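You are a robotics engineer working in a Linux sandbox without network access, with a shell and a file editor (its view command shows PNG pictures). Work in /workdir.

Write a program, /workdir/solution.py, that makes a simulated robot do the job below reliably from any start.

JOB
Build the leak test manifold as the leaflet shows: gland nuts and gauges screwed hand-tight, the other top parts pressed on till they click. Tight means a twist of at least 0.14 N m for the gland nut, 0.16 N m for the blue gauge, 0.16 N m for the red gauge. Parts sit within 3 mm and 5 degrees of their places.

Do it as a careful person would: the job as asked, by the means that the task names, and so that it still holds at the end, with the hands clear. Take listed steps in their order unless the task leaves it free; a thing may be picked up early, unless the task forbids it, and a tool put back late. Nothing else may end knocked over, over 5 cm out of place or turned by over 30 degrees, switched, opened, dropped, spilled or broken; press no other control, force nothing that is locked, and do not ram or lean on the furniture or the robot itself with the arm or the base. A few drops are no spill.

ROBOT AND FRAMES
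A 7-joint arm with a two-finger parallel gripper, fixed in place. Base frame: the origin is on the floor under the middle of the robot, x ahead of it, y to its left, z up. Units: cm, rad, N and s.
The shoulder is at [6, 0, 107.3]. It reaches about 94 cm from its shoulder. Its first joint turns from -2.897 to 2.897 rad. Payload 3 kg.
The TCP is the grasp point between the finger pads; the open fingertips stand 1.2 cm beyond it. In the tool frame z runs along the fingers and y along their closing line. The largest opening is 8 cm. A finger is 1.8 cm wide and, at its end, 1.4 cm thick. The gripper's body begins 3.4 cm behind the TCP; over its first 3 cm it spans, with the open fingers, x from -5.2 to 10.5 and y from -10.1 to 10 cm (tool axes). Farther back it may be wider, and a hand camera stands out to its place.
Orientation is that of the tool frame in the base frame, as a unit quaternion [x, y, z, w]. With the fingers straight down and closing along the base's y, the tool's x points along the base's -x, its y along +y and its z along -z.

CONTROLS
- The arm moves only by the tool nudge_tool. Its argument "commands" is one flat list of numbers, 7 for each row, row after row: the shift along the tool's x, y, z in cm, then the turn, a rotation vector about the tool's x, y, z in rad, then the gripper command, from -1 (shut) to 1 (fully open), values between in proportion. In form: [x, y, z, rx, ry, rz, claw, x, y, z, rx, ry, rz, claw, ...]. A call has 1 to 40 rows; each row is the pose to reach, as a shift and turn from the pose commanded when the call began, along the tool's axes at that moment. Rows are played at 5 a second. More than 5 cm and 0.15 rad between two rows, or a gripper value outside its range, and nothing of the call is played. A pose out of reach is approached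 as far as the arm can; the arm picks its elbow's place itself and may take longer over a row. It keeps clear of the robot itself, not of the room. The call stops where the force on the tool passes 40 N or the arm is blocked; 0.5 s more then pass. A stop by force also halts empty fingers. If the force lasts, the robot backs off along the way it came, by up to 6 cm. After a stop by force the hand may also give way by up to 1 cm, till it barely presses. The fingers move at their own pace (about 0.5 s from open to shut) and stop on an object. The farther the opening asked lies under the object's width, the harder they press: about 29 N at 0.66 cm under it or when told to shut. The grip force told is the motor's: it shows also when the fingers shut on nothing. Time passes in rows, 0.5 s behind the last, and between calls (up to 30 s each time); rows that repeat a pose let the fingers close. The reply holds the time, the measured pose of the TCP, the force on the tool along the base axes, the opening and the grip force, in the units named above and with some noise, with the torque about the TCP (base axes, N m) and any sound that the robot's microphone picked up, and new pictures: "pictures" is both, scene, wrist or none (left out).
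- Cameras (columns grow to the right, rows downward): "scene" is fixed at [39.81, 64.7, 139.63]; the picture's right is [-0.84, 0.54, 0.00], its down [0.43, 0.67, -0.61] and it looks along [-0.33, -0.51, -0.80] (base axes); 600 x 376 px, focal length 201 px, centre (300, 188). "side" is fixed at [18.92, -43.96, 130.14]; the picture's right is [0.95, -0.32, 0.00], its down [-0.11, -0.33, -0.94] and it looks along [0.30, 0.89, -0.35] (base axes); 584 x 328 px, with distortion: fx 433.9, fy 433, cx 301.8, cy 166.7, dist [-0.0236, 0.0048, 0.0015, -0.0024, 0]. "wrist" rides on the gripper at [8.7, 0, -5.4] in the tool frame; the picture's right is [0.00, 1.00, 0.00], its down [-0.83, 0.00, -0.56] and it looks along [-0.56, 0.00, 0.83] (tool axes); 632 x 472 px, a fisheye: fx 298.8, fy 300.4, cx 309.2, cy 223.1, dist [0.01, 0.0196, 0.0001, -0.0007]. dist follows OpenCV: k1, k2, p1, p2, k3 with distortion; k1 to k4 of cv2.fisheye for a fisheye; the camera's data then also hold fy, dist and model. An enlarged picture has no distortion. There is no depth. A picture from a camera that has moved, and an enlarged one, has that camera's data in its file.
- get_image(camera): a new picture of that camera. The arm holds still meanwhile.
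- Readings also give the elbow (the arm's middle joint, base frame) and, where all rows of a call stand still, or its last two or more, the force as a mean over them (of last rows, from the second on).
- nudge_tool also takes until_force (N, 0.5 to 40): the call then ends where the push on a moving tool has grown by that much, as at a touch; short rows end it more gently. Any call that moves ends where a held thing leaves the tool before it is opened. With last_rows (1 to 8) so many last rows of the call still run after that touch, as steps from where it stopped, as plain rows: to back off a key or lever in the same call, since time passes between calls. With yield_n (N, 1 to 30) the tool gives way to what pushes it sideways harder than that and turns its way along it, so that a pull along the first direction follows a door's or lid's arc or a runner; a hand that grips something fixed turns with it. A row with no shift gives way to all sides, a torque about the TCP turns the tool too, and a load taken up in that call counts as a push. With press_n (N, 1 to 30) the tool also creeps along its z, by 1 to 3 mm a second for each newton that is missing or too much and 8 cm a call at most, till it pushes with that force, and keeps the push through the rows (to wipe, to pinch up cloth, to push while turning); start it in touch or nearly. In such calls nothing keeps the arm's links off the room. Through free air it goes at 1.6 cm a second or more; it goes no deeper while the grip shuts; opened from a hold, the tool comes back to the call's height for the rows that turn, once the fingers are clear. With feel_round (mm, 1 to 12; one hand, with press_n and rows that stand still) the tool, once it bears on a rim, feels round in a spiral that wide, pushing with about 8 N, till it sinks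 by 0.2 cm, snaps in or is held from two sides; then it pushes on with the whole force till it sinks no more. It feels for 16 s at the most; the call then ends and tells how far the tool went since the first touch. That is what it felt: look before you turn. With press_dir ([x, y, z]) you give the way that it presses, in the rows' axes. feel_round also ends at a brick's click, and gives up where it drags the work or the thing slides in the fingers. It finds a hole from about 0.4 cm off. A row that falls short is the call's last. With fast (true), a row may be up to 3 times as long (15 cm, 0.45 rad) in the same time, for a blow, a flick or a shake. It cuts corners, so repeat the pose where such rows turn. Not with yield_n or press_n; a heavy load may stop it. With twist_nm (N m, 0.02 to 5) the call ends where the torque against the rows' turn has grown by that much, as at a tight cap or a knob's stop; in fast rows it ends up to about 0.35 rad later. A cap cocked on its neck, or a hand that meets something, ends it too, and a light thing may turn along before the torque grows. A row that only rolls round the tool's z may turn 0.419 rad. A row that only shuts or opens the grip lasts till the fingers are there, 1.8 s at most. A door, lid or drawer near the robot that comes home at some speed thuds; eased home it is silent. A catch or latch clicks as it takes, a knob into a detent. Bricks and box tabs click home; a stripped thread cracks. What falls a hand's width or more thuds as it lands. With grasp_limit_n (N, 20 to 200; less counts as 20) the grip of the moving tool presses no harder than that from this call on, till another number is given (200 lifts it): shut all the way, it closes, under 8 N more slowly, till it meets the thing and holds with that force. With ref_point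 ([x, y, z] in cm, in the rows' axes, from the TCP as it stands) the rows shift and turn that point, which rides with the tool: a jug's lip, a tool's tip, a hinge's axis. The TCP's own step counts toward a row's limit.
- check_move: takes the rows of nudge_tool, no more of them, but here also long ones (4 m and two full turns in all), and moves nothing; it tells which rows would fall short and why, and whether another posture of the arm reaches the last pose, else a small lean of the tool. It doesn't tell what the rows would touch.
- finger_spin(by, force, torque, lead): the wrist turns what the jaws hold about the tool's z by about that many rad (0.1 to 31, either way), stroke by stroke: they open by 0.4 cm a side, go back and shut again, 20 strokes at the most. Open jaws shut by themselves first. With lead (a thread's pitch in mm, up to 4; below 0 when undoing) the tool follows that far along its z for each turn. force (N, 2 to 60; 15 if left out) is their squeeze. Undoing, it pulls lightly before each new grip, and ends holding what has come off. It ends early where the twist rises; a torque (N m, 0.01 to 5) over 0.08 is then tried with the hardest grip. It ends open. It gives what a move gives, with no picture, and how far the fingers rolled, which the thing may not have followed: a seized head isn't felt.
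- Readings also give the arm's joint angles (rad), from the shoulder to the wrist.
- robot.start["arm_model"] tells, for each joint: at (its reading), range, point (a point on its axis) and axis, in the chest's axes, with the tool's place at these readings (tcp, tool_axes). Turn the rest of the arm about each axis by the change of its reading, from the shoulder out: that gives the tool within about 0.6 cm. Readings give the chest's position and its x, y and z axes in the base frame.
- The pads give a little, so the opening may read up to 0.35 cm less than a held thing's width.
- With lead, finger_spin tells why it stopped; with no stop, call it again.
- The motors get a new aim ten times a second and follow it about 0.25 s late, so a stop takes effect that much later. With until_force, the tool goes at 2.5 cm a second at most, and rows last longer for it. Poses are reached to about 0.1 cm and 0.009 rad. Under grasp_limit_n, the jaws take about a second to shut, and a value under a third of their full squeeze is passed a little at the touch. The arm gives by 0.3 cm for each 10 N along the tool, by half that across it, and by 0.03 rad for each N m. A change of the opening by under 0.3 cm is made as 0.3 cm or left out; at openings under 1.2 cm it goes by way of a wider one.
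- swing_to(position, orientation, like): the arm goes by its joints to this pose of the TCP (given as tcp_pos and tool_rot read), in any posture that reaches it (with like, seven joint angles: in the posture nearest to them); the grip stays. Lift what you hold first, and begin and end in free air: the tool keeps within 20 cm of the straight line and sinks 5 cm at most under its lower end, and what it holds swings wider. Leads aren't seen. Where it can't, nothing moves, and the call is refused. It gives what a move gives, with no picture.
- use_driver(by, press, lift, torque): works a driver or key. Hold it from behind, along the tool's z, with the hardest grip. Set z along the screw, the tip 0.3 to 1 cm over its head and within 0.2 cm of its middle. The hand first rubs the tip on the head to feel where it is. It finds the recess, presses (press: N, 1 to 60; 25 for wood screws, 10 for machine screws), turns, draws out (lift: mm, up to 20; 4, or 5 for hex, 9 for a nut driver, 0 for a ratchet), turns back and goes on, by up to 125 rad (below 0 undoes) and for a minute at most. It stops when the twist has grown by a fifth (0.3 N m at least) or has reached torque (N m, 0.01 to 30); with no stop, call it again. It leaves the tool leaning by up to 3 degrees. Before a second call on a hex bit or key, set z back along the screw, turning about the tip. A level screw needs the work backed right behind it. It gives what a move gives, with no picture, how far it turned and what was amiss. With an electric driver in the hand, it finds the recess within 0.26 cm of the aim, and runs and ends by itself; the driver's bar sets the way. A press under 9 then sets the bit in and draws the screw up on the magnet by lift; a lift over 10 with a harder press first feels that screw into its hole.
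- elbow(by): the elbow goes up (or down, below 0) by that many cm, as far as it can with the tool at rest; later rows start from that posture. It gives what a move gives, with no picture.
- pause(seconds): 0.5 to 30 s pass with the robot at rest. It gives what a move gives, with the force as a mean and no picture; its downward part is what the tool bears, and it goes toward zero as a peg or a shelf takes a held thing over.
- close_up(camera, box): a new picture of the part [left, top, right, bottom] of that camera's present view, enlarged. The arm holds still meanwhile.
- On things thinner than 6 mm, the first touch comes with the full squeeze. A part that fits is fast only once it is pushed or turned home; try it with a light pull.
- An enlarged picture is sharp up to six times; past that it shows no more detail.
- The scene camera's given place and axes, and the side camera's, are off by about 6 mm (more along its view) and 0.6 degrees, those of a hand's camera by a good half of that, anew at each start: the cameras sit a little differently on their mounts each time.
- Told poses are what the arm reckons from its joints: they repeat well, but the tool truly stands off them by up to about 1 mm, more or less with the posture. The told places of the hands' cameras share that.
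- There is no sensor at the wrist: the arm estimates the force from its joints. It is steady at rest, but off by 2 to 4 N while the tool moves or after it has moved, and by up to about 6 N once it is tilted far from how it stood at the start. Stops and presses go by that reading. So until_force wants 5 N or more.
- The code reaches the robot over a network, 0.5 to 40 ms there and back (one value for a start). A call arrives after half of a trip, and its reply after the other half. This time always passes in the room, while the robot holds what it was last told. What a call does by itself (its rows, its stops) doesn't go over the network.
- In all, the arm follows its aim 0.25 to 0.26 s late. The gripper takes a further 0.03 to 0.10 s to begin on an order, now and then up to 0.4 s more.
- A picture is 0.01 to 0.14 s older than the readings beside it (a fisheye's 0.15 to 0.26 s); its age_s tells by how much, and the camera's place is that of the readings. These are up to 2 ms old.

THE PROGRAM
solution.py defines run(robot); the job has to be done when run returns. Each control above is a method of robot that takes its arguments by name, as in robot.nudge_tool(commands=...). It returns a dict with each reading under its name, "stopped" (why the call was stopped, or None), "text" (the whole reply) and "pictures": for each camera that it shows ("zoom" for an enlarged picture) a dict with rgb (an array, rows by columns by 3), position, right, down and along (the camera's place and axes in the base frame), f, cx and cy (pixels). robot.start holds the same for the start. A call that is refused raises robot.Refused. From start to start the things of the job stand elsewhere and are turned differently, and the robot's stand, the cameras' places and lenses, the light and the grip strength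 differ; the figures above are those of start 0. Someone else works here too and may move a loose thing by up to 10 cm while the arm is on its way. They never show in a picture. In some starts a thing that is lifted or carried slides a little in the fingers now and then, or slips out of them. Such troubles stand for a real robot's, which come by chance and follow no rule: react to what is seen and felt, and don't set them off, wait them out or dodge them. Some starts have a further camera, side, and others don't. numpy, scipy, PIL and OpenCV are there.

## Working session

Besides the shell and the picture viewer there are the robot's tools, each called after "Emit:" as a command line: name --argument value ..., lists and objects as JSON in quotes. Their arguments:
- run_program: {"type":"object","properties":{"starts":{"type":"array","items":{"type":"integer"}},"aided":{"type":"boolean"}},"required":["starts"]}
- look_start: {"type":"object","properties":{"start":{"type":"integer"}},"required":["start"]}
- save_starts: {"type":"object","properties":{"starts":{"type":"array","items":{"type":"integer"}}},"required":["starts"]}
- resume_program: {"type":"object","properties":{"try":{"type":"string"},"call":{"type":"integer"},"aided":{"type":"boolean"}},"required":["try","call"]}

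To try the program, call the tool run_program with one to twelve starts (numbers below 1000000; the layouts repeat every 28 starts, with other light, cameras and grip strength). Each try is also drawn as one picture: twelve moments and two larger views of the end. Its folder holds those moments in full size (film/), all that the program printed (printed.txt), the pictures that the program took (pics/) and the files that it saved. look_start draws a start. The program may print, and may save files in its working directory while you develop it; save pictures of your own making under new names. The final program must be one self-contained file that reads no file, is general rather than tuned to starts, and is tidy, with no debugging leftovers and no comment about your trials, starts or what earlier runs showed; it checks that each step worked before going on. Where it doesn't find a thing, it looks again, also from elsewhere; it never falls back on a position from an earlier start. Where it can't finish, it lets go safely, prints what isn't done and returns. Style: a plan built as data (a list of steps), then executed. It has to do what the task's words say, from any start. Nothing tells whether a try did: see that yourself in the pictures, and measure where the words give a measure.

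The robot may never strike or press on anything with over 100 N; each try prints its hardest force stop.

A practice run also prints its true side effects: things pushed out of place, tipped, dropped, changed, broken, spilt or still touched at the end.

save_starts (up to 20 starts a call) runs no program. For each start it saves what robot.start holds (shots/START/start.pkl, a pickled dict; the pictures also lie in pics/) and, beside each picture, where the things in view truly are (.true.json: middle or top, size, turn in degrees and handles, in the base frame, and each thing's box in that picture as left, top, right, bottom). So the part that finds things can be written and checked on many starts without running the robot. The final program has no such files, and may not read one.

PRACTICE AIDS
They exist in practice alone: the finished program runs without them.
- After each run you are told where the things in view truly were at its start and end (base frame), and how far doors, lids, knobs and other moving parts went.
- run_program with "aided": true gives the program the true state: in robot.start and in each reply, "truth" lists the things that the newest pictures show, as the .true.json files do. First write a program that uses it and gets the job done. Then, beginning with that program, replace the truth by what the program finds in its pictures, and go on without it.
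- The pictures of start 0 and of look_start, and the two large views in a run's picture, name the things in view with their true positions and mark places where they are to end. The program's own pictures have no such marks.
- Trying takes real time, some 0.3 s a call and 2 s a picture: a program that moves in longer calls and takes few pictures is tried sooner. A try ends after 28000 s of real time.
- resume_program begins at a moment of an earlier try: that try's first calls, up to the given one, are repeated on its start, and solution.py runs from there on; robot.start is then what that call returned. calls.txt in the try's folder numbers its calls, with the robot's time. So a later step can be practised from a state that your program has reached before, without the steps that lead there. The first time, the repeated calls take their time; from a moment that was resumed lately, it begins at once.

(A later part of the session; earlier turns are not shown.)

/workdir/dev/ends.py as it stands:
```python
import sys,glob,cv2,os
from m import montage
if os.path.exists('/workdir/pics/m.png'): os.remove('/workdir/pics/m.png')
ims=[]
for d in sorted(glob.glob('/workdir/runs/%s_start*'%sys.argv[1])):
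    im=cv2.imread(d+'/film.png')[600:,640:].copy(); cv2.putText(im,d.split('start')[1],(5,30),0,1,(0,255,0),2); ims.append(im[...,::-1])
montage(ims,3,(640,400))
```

View /workdir/pics/m.png

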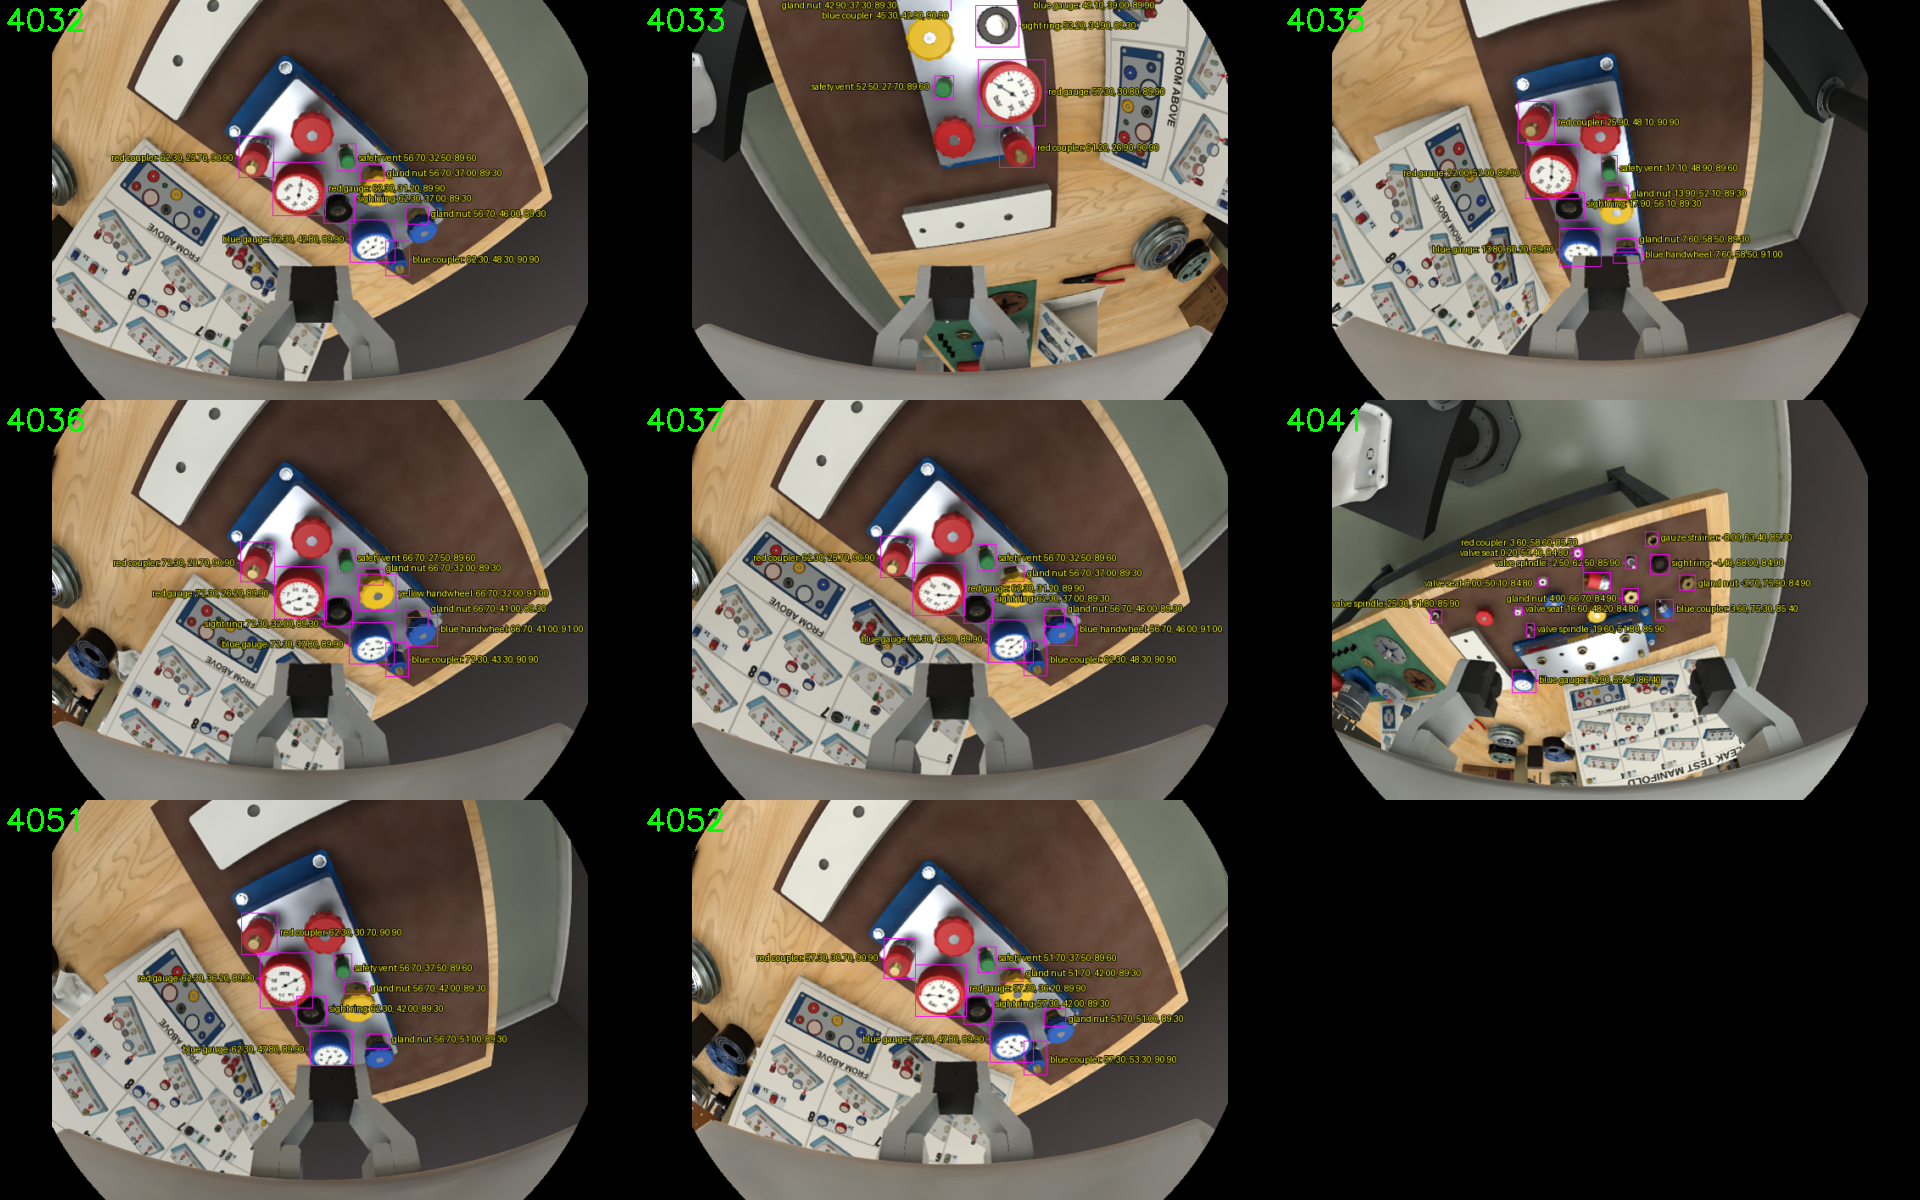

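Emit:
run_program --starts '[6042,6043,6044,6045,6046,6022,6026,6028,6031,6032,6037,6038]'

```text
start 6042: the program ran to its end; ended at 1418 s after 632 calls; force stops 0; side effects: none; picture: runs/058_start6042/film.png
truly, at the start (base frame, cm): valve seat middle [42.2, 23.4, 84.8], turned -92.0 degrees; valve spindle middle [64.1, 23.5, 85.9], turned 3.0 degrees; valve seat middle [31.3, 29.5, 84.8], turned 32.0 degrees; valve spindle middle [38.8, 37.6, 85.9], turned -8.0 degrees; valve seat middle [66.9, 36.6, 84.8], turned -135.0 degrees; valve spindle middle [71.6, 51.5, 85.9], turned -140.0 degrees; gauze strainer middle [36.3, 25.0, 85.3], turned -177.0 degrees; gland nut middle [37.5, 32.5, 84.9], turned 88.0 degrees; gland nut middle [59.1, 52.0, 84.9], turned -143.0 degrees; gland nut middle [39.5, 41.5, 84.9], turned -92.0 degrees; sight ring middle [31.4, 36.0, 84.9], turned 60.0 degrees; safety vent middle [69.8, 26.8, 84.9], turned -69.0 degrees; blue gauge middle [81.3, 29.7, 86.4], turned 6.0 degrees; red gauge middle [76.9, 49.6, 86.0], turned -12.0 degrees; blue coupler middle [55.2, 28.7, 85.4], turned 156.0 degrees; red coupler middle [34.5, 43.6, 85.5], turned -2.0 degrees
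truly, at the end (base frame, cm): valve seat middle [49.0, 41.7, 87.4], turned -97.0 degrees; valve spindle middle [49.0, 41.7, 89.7], turned 7.0 degrees; valve seat middle [58.0, 41.8, 87.4], turned 32.0 degrees; valve spindle middle [67.0, 41.7, 89.7], turned -8.0 degrees; valve seat middle [67.0, 41.8, 87.4], turned -136.0 degrees; valve spindle middle [58.0, 41.7, 89.7], turned -141.0 degrees; gauze strainer middle [58.0, 47.3, 87.9], turned -177.0 degrees; gland nut middle [58.0, 41.7, 89.3], turned 83.0 degrees; gland nut middle [49.0, 41.7, 89.3], turned -95.0 degrees; sight ring middle [58.0, 47.3, 89.3], turned 60.0 degrees; safety vent middle [62.5, 41.7, 89.6], turned -149.0 degrees; blue gauge middle [52.2, 47.3, 89.9], turned 1.0 degrees; red gauge middle [63.8, 47.3, 89.9], turned -44.0 degrees; blue coupler middle [46.7, 47.3, 90.9], turned -42.0 degrees; red coupler middle [69.3, 47.3, 90.9], turned -67.0 degrees; blue handwheel middle [49.0, 41.7, 91.0], turned 21.0 degrees
The manifold is built.

start 6043: the program ran to its end; ended at 1596 s after 721 calls; force stops 0; side effects: none; picture: runs/058_start6043/film.png
truly, at the start (base frame, cm): valve seat middle [73.1, 59.5, 84.8], turned -96.0 degrees; valve spindle middle [64.5, 37.1, 85.9], turned -127.0 degrees; valve seat middle [83.1, 31.8, 84.8], turned -59.0 degrees; valve spindle middle [53.3, 52.1, 85.9], turned 155.0 degrees; valve seat middle [64.5, 14.4, 84.8], turned -112.0 degrees; valve spindle middle [59.3, 28.4, 85.9], turned 22.0 degrees; gauze strainer middle [62.3, 47.1, 85.3], turned 163.0 degrees; gland nut middle [62.8, 58.8, 84.9], turned -22.0 degrees; gland nut middle [66.3, 29.2, 84.9], turned 120.0 degrees; gland nut middle [56.0, 7.2, 84.9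], turned -146.0 degrees; sight ring middle [56.0, 34.3, 84.9], turned -97.0 degrees; safety vent middle [79.1, 2.5, 84.9], turned -49.0 degrees; blue gauge middle [74.3, 15.6, 86.4], turned -168.0 degrees; red gauge middle [84.7, 13.0, 86.2], turned 178.0 degrees; blue coupler middle [69.5, 48.7, 85.4], turned 178.0 degrees; red coupler middle [82.6, 19.9, 85.5], turned -97.0 degrees
truly, at the end (base frame, cm): valve seat middle [71.7, 41.0, 87.4], turned -156.0 degrees; valve spindle middle [71.7, 41.0, 89.7], turned -126.0 degrees; valve seat middle [71.7, 23.0, 87.4], turned -73.0 degrees; valve spindle middle [71.7, 23.0, 89.7], turned 153.0 degrees; valve seat middle [71.7, 32.0, 87.4], turned -111.0 degrees; valve spindle middle [71.7, 32.0, 89.7], turned 23.0 degrees; gauze strainer middle [77.3, 32.0, 87.9], turned 164.0 degrees; gland nut middle [71.7, 41.0, 89.3], turned -17.0 degrees; gland nut middle [71.7, 32.0, 89.3], turned 114.0 degrees; gland nut middle [71.7, 23.0, 89.3], turned -150.0 degrees; sight ring middle [77.3, 32.0, 89.3], turned -97.0 degrees; safety vent middle [71.7, 27.5, 89.6], turned 44.0 degrees; blue gauge middle [77.3, 37.8, 89.9], turned 158.0 degrees; red gauge middle [77.3, 26.2, 89.9], turned 120.0 degrees; blue coupler middle [77.3, 43.3, 90.9], turned 137.0 degrees; red coupler middle [77.3, 20.7, 90.9], turned 94.0 degrees
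The manifold is built.

start 6044: the program ran to its end; ended at 1386 s after 598 calls; force stops 0; side effects: none; picture: runs/058_start6044/film.png
truly, at the start (base frame, cm): valve seat middle [55.5, 61.4, 84.8], turned 143.0 degrees; valve spindle middle [47.2, 30.2, 85.9], turned -77.0 degrees; valve seat middle [40.9, 17.4, 84.8], turned -4.0 degrees; valve spindle middle [68.6, 37.8, 85.9], turned -89.0 degrees; valve seat middle [41.7, 22.4, 84.8], turned -53.0 degrees; valve spindle middle [47.9, 46.7, 85.9], turned -52.0 degrees; gauze strainer middle [41.7, 35.1, 85.3], turned -83.0 degrees; gland nut middle [50.0, 56.5, 84.9], turned 103.0 degrees; gland nut middle [47.0, 26.1, 84.9], turned -19.0 degrees; gland nut middle [37.1, 22.7, 84.9], turned -144.0 degrees; sight ring middle [38.6, 29.8, 84.9], turned 27.0 degrees; safety vent middle [46.9, 34.6, 84.9], turned -68.0 degrees; blue gauge middle [58.2, 19.8, 86.0], turned -165.0 degrees; red gauge middle [50.2, 5.4, 85.8], turned -71.0 degrees; blue coupler middle [42.6, 41.2, 85.4], turned -101.0 degrees; red coupler middle [47.9, 50.9, 85.5], turned 2.0 degrees
truly, at the end (base frame, cm): valve seat middle [56.7, 46.0, 87.4], turned 141.0 degrees; valve spindle middle [56.7, 37.0, 89.7], turned -77.0 degrees; valve seat middle [56.7, 28.0, 87.4], turned -11.0 degrees; valve spindle middle [56.7, 46.0, 89.7], turned -89.0 degrees; valve seat middle [56.7, 37.0, 87.4], turned -53.0 degrees; valve spindle middle [56.7, 28.0, 89.7], turned -50.0 degrees; gauze strainer middle [62.3, 37.0, 87.9], turned -81.0 degrees; gland nut middle [56.7, 28.0, 89.3], turned 86.0 degrees; gland nut middle [56.7, 37.0, 89.3], turned -18.0 degrees; gland nut middle [56.7, 46.0, 89.3], turned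 -151.0 degrees; sight ring middle [62.3, 37.0, 89.3], turned 27.0 degrees; safety vent middle [56.7, 32.5, 89.6], turned 35.0 degrees; blue gauge middle [62.3, 42.8, 89.9], turned 117.0 degrees; red gauge middle [62.3, 31.2, 89.9], turned 25.0 degrees; blue coupler middle [62.3, 48.3, 90.9], turned 126.0 degrees; red coupler middle [62.3, 25.7, 90.9], turned 142.0 degrees
The manifold is built.

start 6045: the program ran to its end; ended at 1357 s after 594 calls; force stops 1, the hardest at 40 N; side effects: none; picture: runs/058_start6045/film.png
truly, at the start (base frame, cm): valve seat middle [26.5, 38.9, 84.8], turned -75.0 degrees; valve spindle middle [37.4, 23.1, 85.9], turned -71.0 degrees; valve seat middle [32.2, 24.8, 84.8], turned -77.0 degrees; valve spindle middle [26.2, 33.0, 85.9], turned 157.0 degrees; valve seat middle [49.0, 37.4, 84.8], turned 80.0 degrees; valve spindle middle [35.6, 20.0, 85.9], turned 61.0 degrees; gauze strainer middle [9.3, 39.1, 85.3], turned -52.0 degrees; gland nut middle [30.4, 56.7, 84.9], turned 15.0 degrees; gland nut middle [12.8, 50.8, 84.9], turned -126.0 degrees; gland nut middle [50.2, 28.6, 84.9], turned 83.0 degrees; sight ring middle [16.4, 40.9, 84.9], turned 9.0 degrees; safety vent middle [31.5, 30.0, 84.9], turned 107.0 degrees; blue gauge middle [59.0, 20.1, 86.4], turned 53.0 degrees; red gauge middle [45.3, 20.4, 86.4], turned 119.0 degrees; blue coupler middle [5.0, 45.0, 85.4], turned 152.0 degrees; red coupler middle [22.9, 52.7, 85.5], turned -124.0 degrees
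truly, at the end (base frame, cm): valve seat middle [35.2, 38.0, 87.4], turned -84.0 degrees; valve spindle middle [41.5, 31.6, 89.7], turned -72.0 degrees; valve seat middle [41.5, 31.6, 87.4], turned -71.0 degrees; valve spindle middle [35.2, 38.0, 89.7], turned 165.0 degrees; valve seat middle [28.8, 44.4, 87.4], turned 92.0 degrees; valve spindle middle [28.8, 44.3, 89.7], turned 60.0 degrees; gauze strainer middle [39.1, 41.9, 87.9], turned -52.0 degrees; gland nut middle [35.2, 38.0, 89.3], turned 15.0 degrees; gland nut middle [41.5, 31.6, 89.3], turned -129.0 degrees; gland nut middle [28.8, 44.3, 89.3], turned 86.0 degrees; sight ring middle [39.1, 41.9, 89.3], turned 10.0 degrees; safety vent middle [38.3, 34.8, 89.6], turned 42.0 degrees; blue gauge middle [35.0, 46.0, 89.9], turned 69.0 degrees; red gauge middle [43.2, 37.8, 89.9], turned 138.0 degrees; blue coupler middle [31.1, 49.9, 90.9], turned -21.0 degrees; red coupler middle [47.1, 33.9, 90.9], turned 114.0 degrees
Setback: the fingers have missed the red handwheel
The manifold is built.

start 6046: the program ran to its end; ended at 1396 s after 615 calls; force stops 0; side effects: none; picture: runs/058_start6046/film.png
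truly, at the start (base frame, cm): valve seat middle [63.2, 29.1, 84.8], turned 124.0 degrees; valve spindle middle [70.4, -1.0, 85.9], turned 138.0 degrees; valve seat middle [60.5, 12.0, 84.8], turned -105.0 degrees; valve spindle middle [73.1, -2.7, 85.9], turned 45.0 degrees; valve spindle middle [87.7, 3.7, 85.9], turned 57.0 degrees; gauze strainer middle [43.8, 19.4, 85.3], turned 129.0 degrees; gland nut middle [50.3, 8.9, 84.9], turned -76.0 degrees; gland nut middle [50.3, 24.3, 84.9], turned -38.0 degrees; gland nut middle [53.1, 31.9, 84.9], turned 87.0 degrees; sight ring middle [59.2, 34.4, 84.9], turned -79.0 degrees; safety vent middle [62.7, 0.5, 84.9], turned 38.0 degrees; blue gauge middle [68.3, -9.0, 86.4], turned -153.0 degrees; red gauge middle [97.2, -0.5, 86.4], turned 57.0 degrees; blue coupler middle [54.5, 13.6, 85.4], turned 164.0 degrees; red coupler middle [54.1, 2.7, 85.5], turned 171.0 degrees; blue handwheel middle [57.0, 26.9, 85.2], turned 129.0 degrees
truly, at the end (base frame, cm): valve spindle middle [64.1, 16.0, 89.7], turned 137.0 degrees; valve seat middle [64.2, 16.0, 87.4], turned -107.0 degrees; valve spindle middle [70.5, 9.7, 89.7], turned 45.0 degrees; valve spindle middle [76.9, 3.3, 89.7], turned 36.0 degrees; gauze strainer middle [74.5, 13.6, 87.9], turned 129.0 degrees; gland nut middle [76.9, 3.3, 89.3], turned -82.0 degrees; gland nut middle [70.5, 9.7, 89.3], turned -45.0 degrees; gland nut middle [64.1, 16.0, 89.3], turned 87.0 degrees; sight ring middle [74.5, 13.6, 89.3], turned -79.0 degrees; safety vent middle [73.7, 6.5, 89.6], turned 45.0 degrees; blue gauge middle [70.4, 17.7, 89.9], turned -145.0 degrees; red gauge middle [78.6, 9.5, 89.9], turned 40.0 degrees; blue coupler middle [66.5, 21.6, 90.9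], turned -34.0 degrees; red coupler middle [82.4, 5.6, 90.9], turned -33.0 degrees; blue handwheel middle [64.1, 16.0, 91.0], turned 141.0 degrees; yellow handwheel middle [70.5, 9.7, 91.0], turned 156.0 degrees
The manifold is built.

start 6022: the program ran to its end; ended at 1471 s after 652 calls; force stops 0; side effects: none; picture: runs/058_start6022/film.png
truly, at the start (base frame, cm): valve seat middle [50.0, 60.8, 84.8], turned 44.0 degrees; valve spindle middle [27.1, 68.0, 85.9], turned 118.0 degrees; valve seat middle [37.7, 43.8, 84.8], turned 45.0 degrees; valve spindle middle [35.4, 29.4, 85.9], turned -33.0 degrees; valve seat middle [53.4, 37.5, 84.8], turned 108.0 degrees; valve spindle middle [33.0, 63.5, 85.9], turned -110.0 degrees; gauze strainer middle [31.0, 46.4, 85.3], turned 23.0 degrees; gland nut middle [27.2, 33.0, 84.9], turned 61.0 degrees; gland nut middle [30.1, 41.3, 84.9], turned 162.0 degrees; gland nut middle [31.7, 24.7, 84.9], turned 61.0 degrees; sight ring middle [48.4, 65.7, 84.9], turned -153.0 degrees; safety vent middle [48.9, 23.6, 84.9], turned 46.0 degrees; blue gauge middle [51.1, 12.6, 86.4], turned 106.0 degrees; red gauge middle [23.9, 15.9, 86.4], turned -78.0 degrees; blue coupler middle [28.2, 60.5, 85.4], turned 119.0 degrees; red coupler middle [39.0, 61.5, 85.5], turned -95.0 degrees
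truly, at the end (base frame, cm): valve seat middle [41.7, 33.0, 87.4], turned 32.0 degrees; valve spindle middle [41.7, 51.0, 89.7], turned 118.0 degrees; valve seat middle [41.7, 51.0, 87.4], turned 43.0 degrees; valve spindle middle [41.7, 42.0, 89.7], turned -36.0 degrees; valve seat middle [41.7, 42.0, 87.4], turned 108.0 degrees; valve spindle middle [41.7, 33.0, 89.7], turned -114.0 degrees; gauze strainer middle [47.3, 42.0, 87.9], turned 22.0 degrees; gland nut middle [41.7, 51.0, 89.3], turned 67.0 degrees; gland nut middle [41.7, 42.0, 89.3], turned 148.0 degrees; gland nut middle [41.7, 33.0, 89.3], turned 51.0 degrees; sight ring middle [47.3, 42.0, 89.3], turned -152.0 degrees; safety vent middle [41.7, 37.5, 89.6], turned 36.0 degrees; blue gauge middle [47.3, 47.8, 89.9], turned 151.0 degrees; red gauge middle [47.3, 36.2, 89.9], turned 14.0 degrees; blue coupler middle [47.3, 53.3, 90.9], turned -104.0 degrees; red coupler middle [47.3, 30.7, 90.9], turned 167.0 degrees
The manifold is built.

start 6026: the program ran to its end; ended at 1478 s after 655 calls; force stops 1, the hardest at 40 N; side effects: none; picture: runs/058_start6026/film.png
truly, at the start (base frame, cm): valve seat middle [56.1, 63.9, 84.8], turned 133.0 degrees; valve spindle middle [47.8, 34.3, 85.9], turned -76.0 degrees; valve seat middle [55.1, 44.6, 84.8], turned 173.0 degrees; valve spindle middle [43.3, 18.1, 85.9], turned -11.0 degrees; valve seat middle [56.2, 54.3, 84.8], turned 71.0 degrees; valve spindle middle [57.6, 21.4, 85.9], turned -91.0 degrees; gauze strainer middle [52.4, 35.5, 85.3], turned 10.0 degrees; gland nut middle [52.1, 59.4, 84.9], turned -174.0 degrees; gland nut middle [49.5, 49.6, 84.9], turned -86.0 degrees; gland nut middle [45.1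, 65.0, 84.9], turned 61.0 degrees; sight ring middle [66.6, 58.4, 84.9], turned -92.0 degrees; safety vent middle [57.8, 26.8, 85.0], turned -11.0 degrees; blue gauge middle [46.0, 12.2, 86.4], turned 118.0 degrees; red gauge middle [67.7, 20.0, 86.0], turned 71.0 degrees; blue coupler middle [72.8, 37.8, 85.4], turned -173.0 degrees; red coupler middle [66.3, 63.9, 85.5], turned 9.0 degrees
truly, at the end (base frame, cm): valve seat middle [61.7, 37.0, 87.4], turned 55.0 degrees; valve spindle middle [61.7, 37.0, 89.7], turned -82.0 degrees; valve seat middle [61.7, 46.0, 87.4], turned 169.0 degrees; valve spindle middle [61.7, 28.0, 89.7], turned -14.0 degrees; valve seat middle [61.7, 28.0, 87.4], turned 73.0 degrees; valve spindle middle [61.7, 46.0, 89.7], turned -87.0 degrees; gauze strainer middle [67.3, 37.0, 87.9], turned 11.0 degrees; gland nut middle [61.7, 28.0, 89.3], turned -174.0 degrees; gland nut middle [61.7, 46.0, 89.3], turned -90.0 degrees; gland nut middle [61.7, 37.0, 89.3], turned 67.0 degrees; sight ring middle [67.3, 37.0, 89.3], turned -129.0 degrees; safety vent middle [61.7, 32.5, 89.6], turned 46.0 degrees; blue gauge middle [67.3, 42.8, 89.9], turned 113.0 degrees; red gauge middle [67.3, 31.2, 89.9], turned 94.0 degrees; blue coupler middle [67.3, 48.3, 90.9], turned 135.0 degrees; red coupler middle [67.3, 25.7, 90.9], turned 132.0 degrees
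The manifold is built.

start 6028: the program ran to its end; ended at 1591 s after 722 calls; force stops 0; side effects: none; picture: runs/058_start6028/film.png
truly, at the start (base frame, cm): valve seat middle [43.9, 56.5, 84.8], turned 152.0 degrees; valve spindle middle [50.9, 26.8, 85.9], turned -24.0 degrees; valve seat middle [45.8, 48.4, 84.8], turned -145.0 degrees; valve spindle middle [52.5, 8.8, 84.6], turned -33.0 degrees; valve seat middle [41.8, 67.6, 84.8], turned -43.0 degrees; valve spindle middle [66.3, 27.6, 85.9], turned 59.0 degrees; gauze strainer middle [50.9, 47.9, 85.3], turned -86.0 degrees; gland nut middle [56.8, 67.2, 84.9], turned -25.0 degrees; gland nut middle [38.1, 31.4, 84.9], turned -24.0 degrees; gland nut middle [41.3, 18.7, 84.9], turned -16.0 degrees; sight ring middle [48.2, 70.0, 84.9], turned 20.0 degrees; safety vent middle [67.7, 42.6, 84.9], turned -56.0 degrees; blue gauge middle [71.5, 19.8, 86.6], turned -91.0 degrees; red gauge middle [62.2, 22.7, 86.0], turned -169.0 degrees; blue coupler middle [36.9, 54.2, 85.4], turned -165.0 degrees; red coupler middle [48.6, 40.8, 85.5], turned -158.0 degrees
truly, at the end (base frame, cm): valve seat middle [56.7, 33.0, 87.4], turned 153.0 degrees; valve spindle middle [56.7, 51.0, 89.7], turned -26.0 degrees; valve seat middle [56.7, 42.0, 87.4], turned -143.0 degrees; valve spindle middle [56.7, 33.0, 89.7], turned 142.0 degrees; valve seat middle [56.7, 51.0, 87.4], turned -42.0 degrees; valve spindle middle [56.7, 42.0, 89.7], turned 57.0 degrees; gauze strainer middle [62.3, 42.0, 87.9], turned -86.0 degrees; gland nut middle [56.7, 33.0, 89.3], turned -41.0 degrees; gland nut middle [56.7, 42.0, 89.3], turned -30.0 degrees; gland nut middle [56.7, 51.0, 89.3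], turned -17.0 degrees; sight ring middle [62.3, 42.0, 89.3], turned -5.0 degrees; safety vent middle [56.7, 37.5, 89.6], turned 12.0 degrees; blue gauge middle [62.3, 47.8, 89.9], turned -81.0 degrees; red gauge middle [62.3, 36.2, 89.9], turned 167.0 degrees; blue coupler middle [62.3, 53.3, 90.9], turned 139.0 degrees; red coupler middle [62.3, 30.7, 90.9], turned 114.0 degrees
The manifold is built.

start 6031: the program ran to its end; ended at 1433 s after 641 calls; force stops 1, the hardest at 40 N; side effects: none; picture: runs/058_start6031/film.png
truly, at the start (base frame, cm): valve seat middle [17.1, 42.9, 84.8], turned 71.0 degrees; valve spindle middle [23.4, 34.4, 85.9], turned -34.0 degrees; valve seat middle [67.2, 52.6, 84.8], turned 50.0 degrees; valve spindle middle [38.2, 33.3, 85.9], turned 15.0 degrees; valve seat middle [62.7, 52.6, 84.8], turned 134.0 degrees; valve spindle middle [45.7, 43.5, 85.9], turned -41.0 degrees; gauze strainer middle [28.7, 23.3, 85.3], turned -118.0 degrees; gland nut middle [20.5, 38.5, 84.9], turned -101.0 degrees; gland nut middle [30.3, 34.6, 84.9], turned -122.0 degrees; gland nut middle [29.6, 16.9, 84.9], turned 1.0 degrees; sight ring middle [25.9, 27.0, 84.9], turned -127.0 degrees; safety vent middle [68.6, 57.6, 84.9], turned 132.0 degrees; blue gauge middle [51.0, 62.3, 86.4], turned -96.0 degrees; red gauge middle [56.9, 48.0, 86.4], turned -98.0 degrees; blue coupler middle [39.2, 22.3, 85.4], turned -10.0 degrees; red coupler middle [35.1, 28.0, 85.5], turned -7.0 degrees
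truly, at the end (base frame, cm): valve seat middle [46.2, 55.7, 87.4], turned 68.0 degrees; valve spindle middle [39.8, 49.3, 89.7], turned -37.0 degrees; valve seat middle [33.4, 42.9, 87.4], turned 97.0 degrees; valve spindle middle [46.2, 55.7, 89.7], turned 14.0 degrees; valve seat middle [39.8, 49.3, 87.4], turned 134.0 degrees; valve spindle middle [33.5, 43.0, 89.7], turned -36.0 degrees; gauze strainer middle [35.8, 53.2, 87.9], turned -105.0 degrees; gland nut middle [33.4, 42.9, 89.3], turned -112.0 degrees; gland nut middle [39.8, 49.3, 89.3], turned -122.0 degrees; gland nut middle [46.2, 55.6, 89.3], turned -3.0 degrees; sight ring middle [35.9, 53.2, 89.3], turned -126.0 degrees; safety vent middle [43.0, 52.5, 89.6], turned 101.0 degrees; blue gauge middle [31.7, 49.1, 89.9], turned -89.0 degrees; red gauge middle [40.0, 57.3, 89.9], turned -90.0 degrees; blue coupler middle [27.9, 45.3, 90.9], turned -71.0 degrees; red coupler middle [43.8, 61.2, 90.9], turned -64.0 degrees
Setback: the gland nut has shifted in the fingers
Setback: the gland nut has slipped out
The manifold is built.

start 6032: the program ran to its end; ended at 1452 s after 641 calls; force stops 1, the hardest at 40 N; side effects: none; picture: runs/058_start6032/film.png
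truly, at the start (base frame, cm): valve seat middle [55.5, -9.4, 84.8], turned 12.0 degrees; valve spindle middle [81.3, -3.3, 85.9], turned -97.0 degrees; valve seat middle [62.9, -33.9, 84.8], turned 3.0 degrees; valve spindle middle [58.4, -18.5, 85.9], turned 99.0 degrees; valve seat middle [48.9, -20.4, 84.8], turned 145.0 degrees; valve spindle middle [51.7, -18.1, 85.9], turned -22.0 degrees; gauze strainer middle [78.2, 11.2, 85.3], turned -158.0 degrees; gland nut middle [64.9, -6.3, 84.9], turned -164.0 degrees; gland nut middle [92.6, -9.0, 84.9], turned 82.0 degrees; gland nut middle [76.5, 3.5, 84.9], turned -141.0 degrees; sight ring middle [72.3, -1.4, 84.9], turned 93.0 degrees; safety vent middle [57.9, -23.3, 84.9], turned -42.0 degrees; blue gauge middle [55.7, -37.9, 87.1], turned -135.0 degrees; red gauge middle [52.4, -26.4, 86.4], turned 126.0 degrees; blue coupler middle [74.0, 8.0, 85.4], turned -152.0 degrees; red coupler middle [88.2, -3.3, 85.5], turned -67.0 degrees
truly, at the end (base frame, cm): valve seat middle [76.2, -11.1, 87.4], turned 10.0 degrees; valve spindle middle [76.2, -11.0, 89.7], turned -99.0 degrees; valve seat middle [69.8, -17.4, 87.4], turned 28.0 degrees; valve spindle middle [63.4, -23.8, 89.7], turned 99.0 degrees; valve seat middle [63.5, -23.8, 87.4], turned 146.0 degrees; valve spindle middle [69.8, -17.4, 89.7], turned -17.0 degrees; gauze strainer middle [73.8, -21.4, 87.9], turned -157.0 degrees; gland nut middle [63.4, -23.8, 89.3], turned -172.0 degrees; gland nut middle [69.8, -17.4, 89.3], turned 69.0 degrees; gland nut middle [76.2, -11.1, 89.3], turned -148.0 degrees; sight ring middle [73.8, -21.4, 89.3], turned 92.0 degrees; safety vent middle [66.6, -20.6, 89.6], turned 49.0 degrees; blue gauge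 middle [77.9, -17.3, 89.9], turned -128.0 degrees; red gauge middle [69.7, -25.5, 89.9], turned 121.0 degrees; blue coupler middle [81.7, -13.4, 90.9], turned 80.0 degrees; red coupler middle [65.8, -29.4, 90.9], turned 84.0 degrees
The manifold is built.

start 6037: the program ran to its end; ended at 1529 s after 695 calls; force stops 0; side effects: none; picture: runs/058_start6037/film.png
truly, at the start (base frame, cm): valve seat middle [31.1, 44.1, 84.8], turned -129.0 degrees; valve spindle middle [54.1, 26.5, 85.9], turned 48.0 degrees; valve seat middle [69.6, 38.4, 84.8], turned 102.0 degrees; valve spindle middle [59.9, 48.7, 85.9], turned 49.0 degrees; valve seat middle [58.1, 21.6, 84.8], turned -102.0 degrees; valve spindle middle [54.0, 32.2, 85.9], turned 137.0 degrees; gauze strainer middle [42.9, 54.3, 85.3], turned 172.0 degrees; gland nut middle [57.7, 28.6, 84.9], turned 51.0 degrees; gland nut middle [40.6, 64.4, 84.9], turned 87.0 degrees; gland nut middle [47.1, 20.3, 84.9], turned 159.0 degrees; sight ring middle [40.6, 40.5, 84.9], turned 172.0 degrees; safety vent middle [41.8, 32.4, 84.9], turned -69.0 degrees; blue gauge middle [82.7, 19.3, 86.6], turned -138.0 degrees; red gauge middle [61.3, 10.4, 86.4], turned -64.0 degrees; blue coupler middle [48.8, 27.5, 85.4], turned 20.0 degrees; red coupler middle [36.5, 48.2, 85.5], turned -1.0 degrees
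truly, at the end (base frame, cm): valve seat middle [50.0, 44.4, 87.4], turned -128.0 degrees; valve spindle middle [56.4, 38.0, 89.7], turned 52.0 degrees; valve seat middle [56.4, 38.0, 87.4], turned -113.0 degrees; valve spindle middle [50.0, 44.4, 89.7], turned 137.0 degrees; gauze strainer middle [60.3, 41.9, 87.9], turned 174.0 degrees; gland nut middle [56.4, 38.0, 89.3], turned 39.0 degrees; gland nut middle [50.0, 44.3, 89.3], turned 89.0 degrees; gland nut middle [62.7, 31.6, 89.3], turned 131.0 degrees; sight ring middle [60.3, 41.9, 89.3], turned 172.0 degrees; safety vent middle [59.5, 34.8, 89.6], turned 46.0 degrees; blue gauge middle [56.2, 46.0, 89.9], turned -102.0 degrees; red gauge middle [64.4, 37.8, 89.9], turned -56.0 degrees; blue coupler middle [52.3, 49.9, 90.9], turned -39.0 degrees; red coupler middle [68.3, 33.9, 90.9], turned 127.0 degrees; blue handwheel middle [50.0, 44.3, 91.0], turned 71.0 degrees; yellow handwheel middle [56.4, 38.0, 91.0], turned -119.0 degrees
The manifold is built.

start 6038: the program ran to its end; ended at 1403 s after 621 calls; force stops 0; side effects: none; picture: runs/058_start6038/film.png
truly, at the start (base frame, cm): valve seat middle [44.0, 38.9, 84.8], turned 93.0 degrees; valve spindle middle [39.8, 58.0, 85.9], turned 178.0 degrees; valve seat middle [49.5, 21.5, 84.8], turned -48.0 degrees; valve spindle middle [39.0, 8.4, 85.9], turned -117.0 degrees; valve seat middle [69.3, 26.6, 84.7], turned 106.0 degrees; valve spindle middle [47.0, 44.7, 85.9], turned 126.0 degrees; gauze strainer middle [39.4, 48.0, 85.3], turned -88.0 degrees; gland nut middle [54.4, 52.3, 84.9], turned 34.0 degrees; gland nut middle [45.7, 56.1, 84.9], turned -15.0 degrees; gland nut middle [46.3, 27.9, 84.9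], turned 56.0 degrees; sight ring middle [67.0, 47.9, 84.9], turned -82.0 degrees; safety vent middle [46.2, 14.0, 84.9], turned 107.0 degrees; blue gauge middle [66.0, 15.4, 86.4], turned -36.0 degrees; red gauge middle [54.2, 7.5, 87.1], turned -90.0 degrees; blue coupler middle [67.3, 37.6, 85.4], turned -134.0 degrees; red coupler middle [63.4, 57.2, 85.5], turned -61.0 degrees
truly, at the end (base frame, cm): valve seat middle [56.7, 41.0, 87.4], turned 86.0 degrees; valve spindle middle [56.7, 32.0, 89.7], turned 179.0 degrees; valve seat middle [56.7, 32.0, 87.4], turned -63.0 degrees; valve spindle middle [56.7, 23.0, 89.7], turned -114.0 degrees; valve seat middle [56.7, 23.0, 87.4], turned 96.0 degrees; valve spindle middle [56.7, 41.0, 89.7], turned 126.0 degrees; gauze strainer middle [62.3, 32.0, 87.9], turned -88.0 degrees; gland nut middle [56.7, 41.0, 89.3], turned 31.0 degrees; gland nut middle [56.7, 32.0, 89.3], turned -17.0 degrees; gland nut middle [56.7, 23.0, 89.3], turned 55.0 degrees; sight ring middle [62.3, 32.0, 89.3], turned -81.0 degrees; safety vent middle [56.7, 27.5, 89.6], turned 50.0 degrees; blue gauge middle [62.3, 37.8, 89.9], turned -28.0 degrees; red gauge middle [62.3, 26.2, 89.9], turned -84.0 degrees; blue coupler middle [62.3, 43.3, 90.9], turned 124.0 degrees; red coupler middle [62.3, 20.7, 90.9], turned 114.0 degrees
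The manifold is built.
```

```bash
cd /workdir; cd dev && python3 ends.py 058
```

```text
(no output)
```

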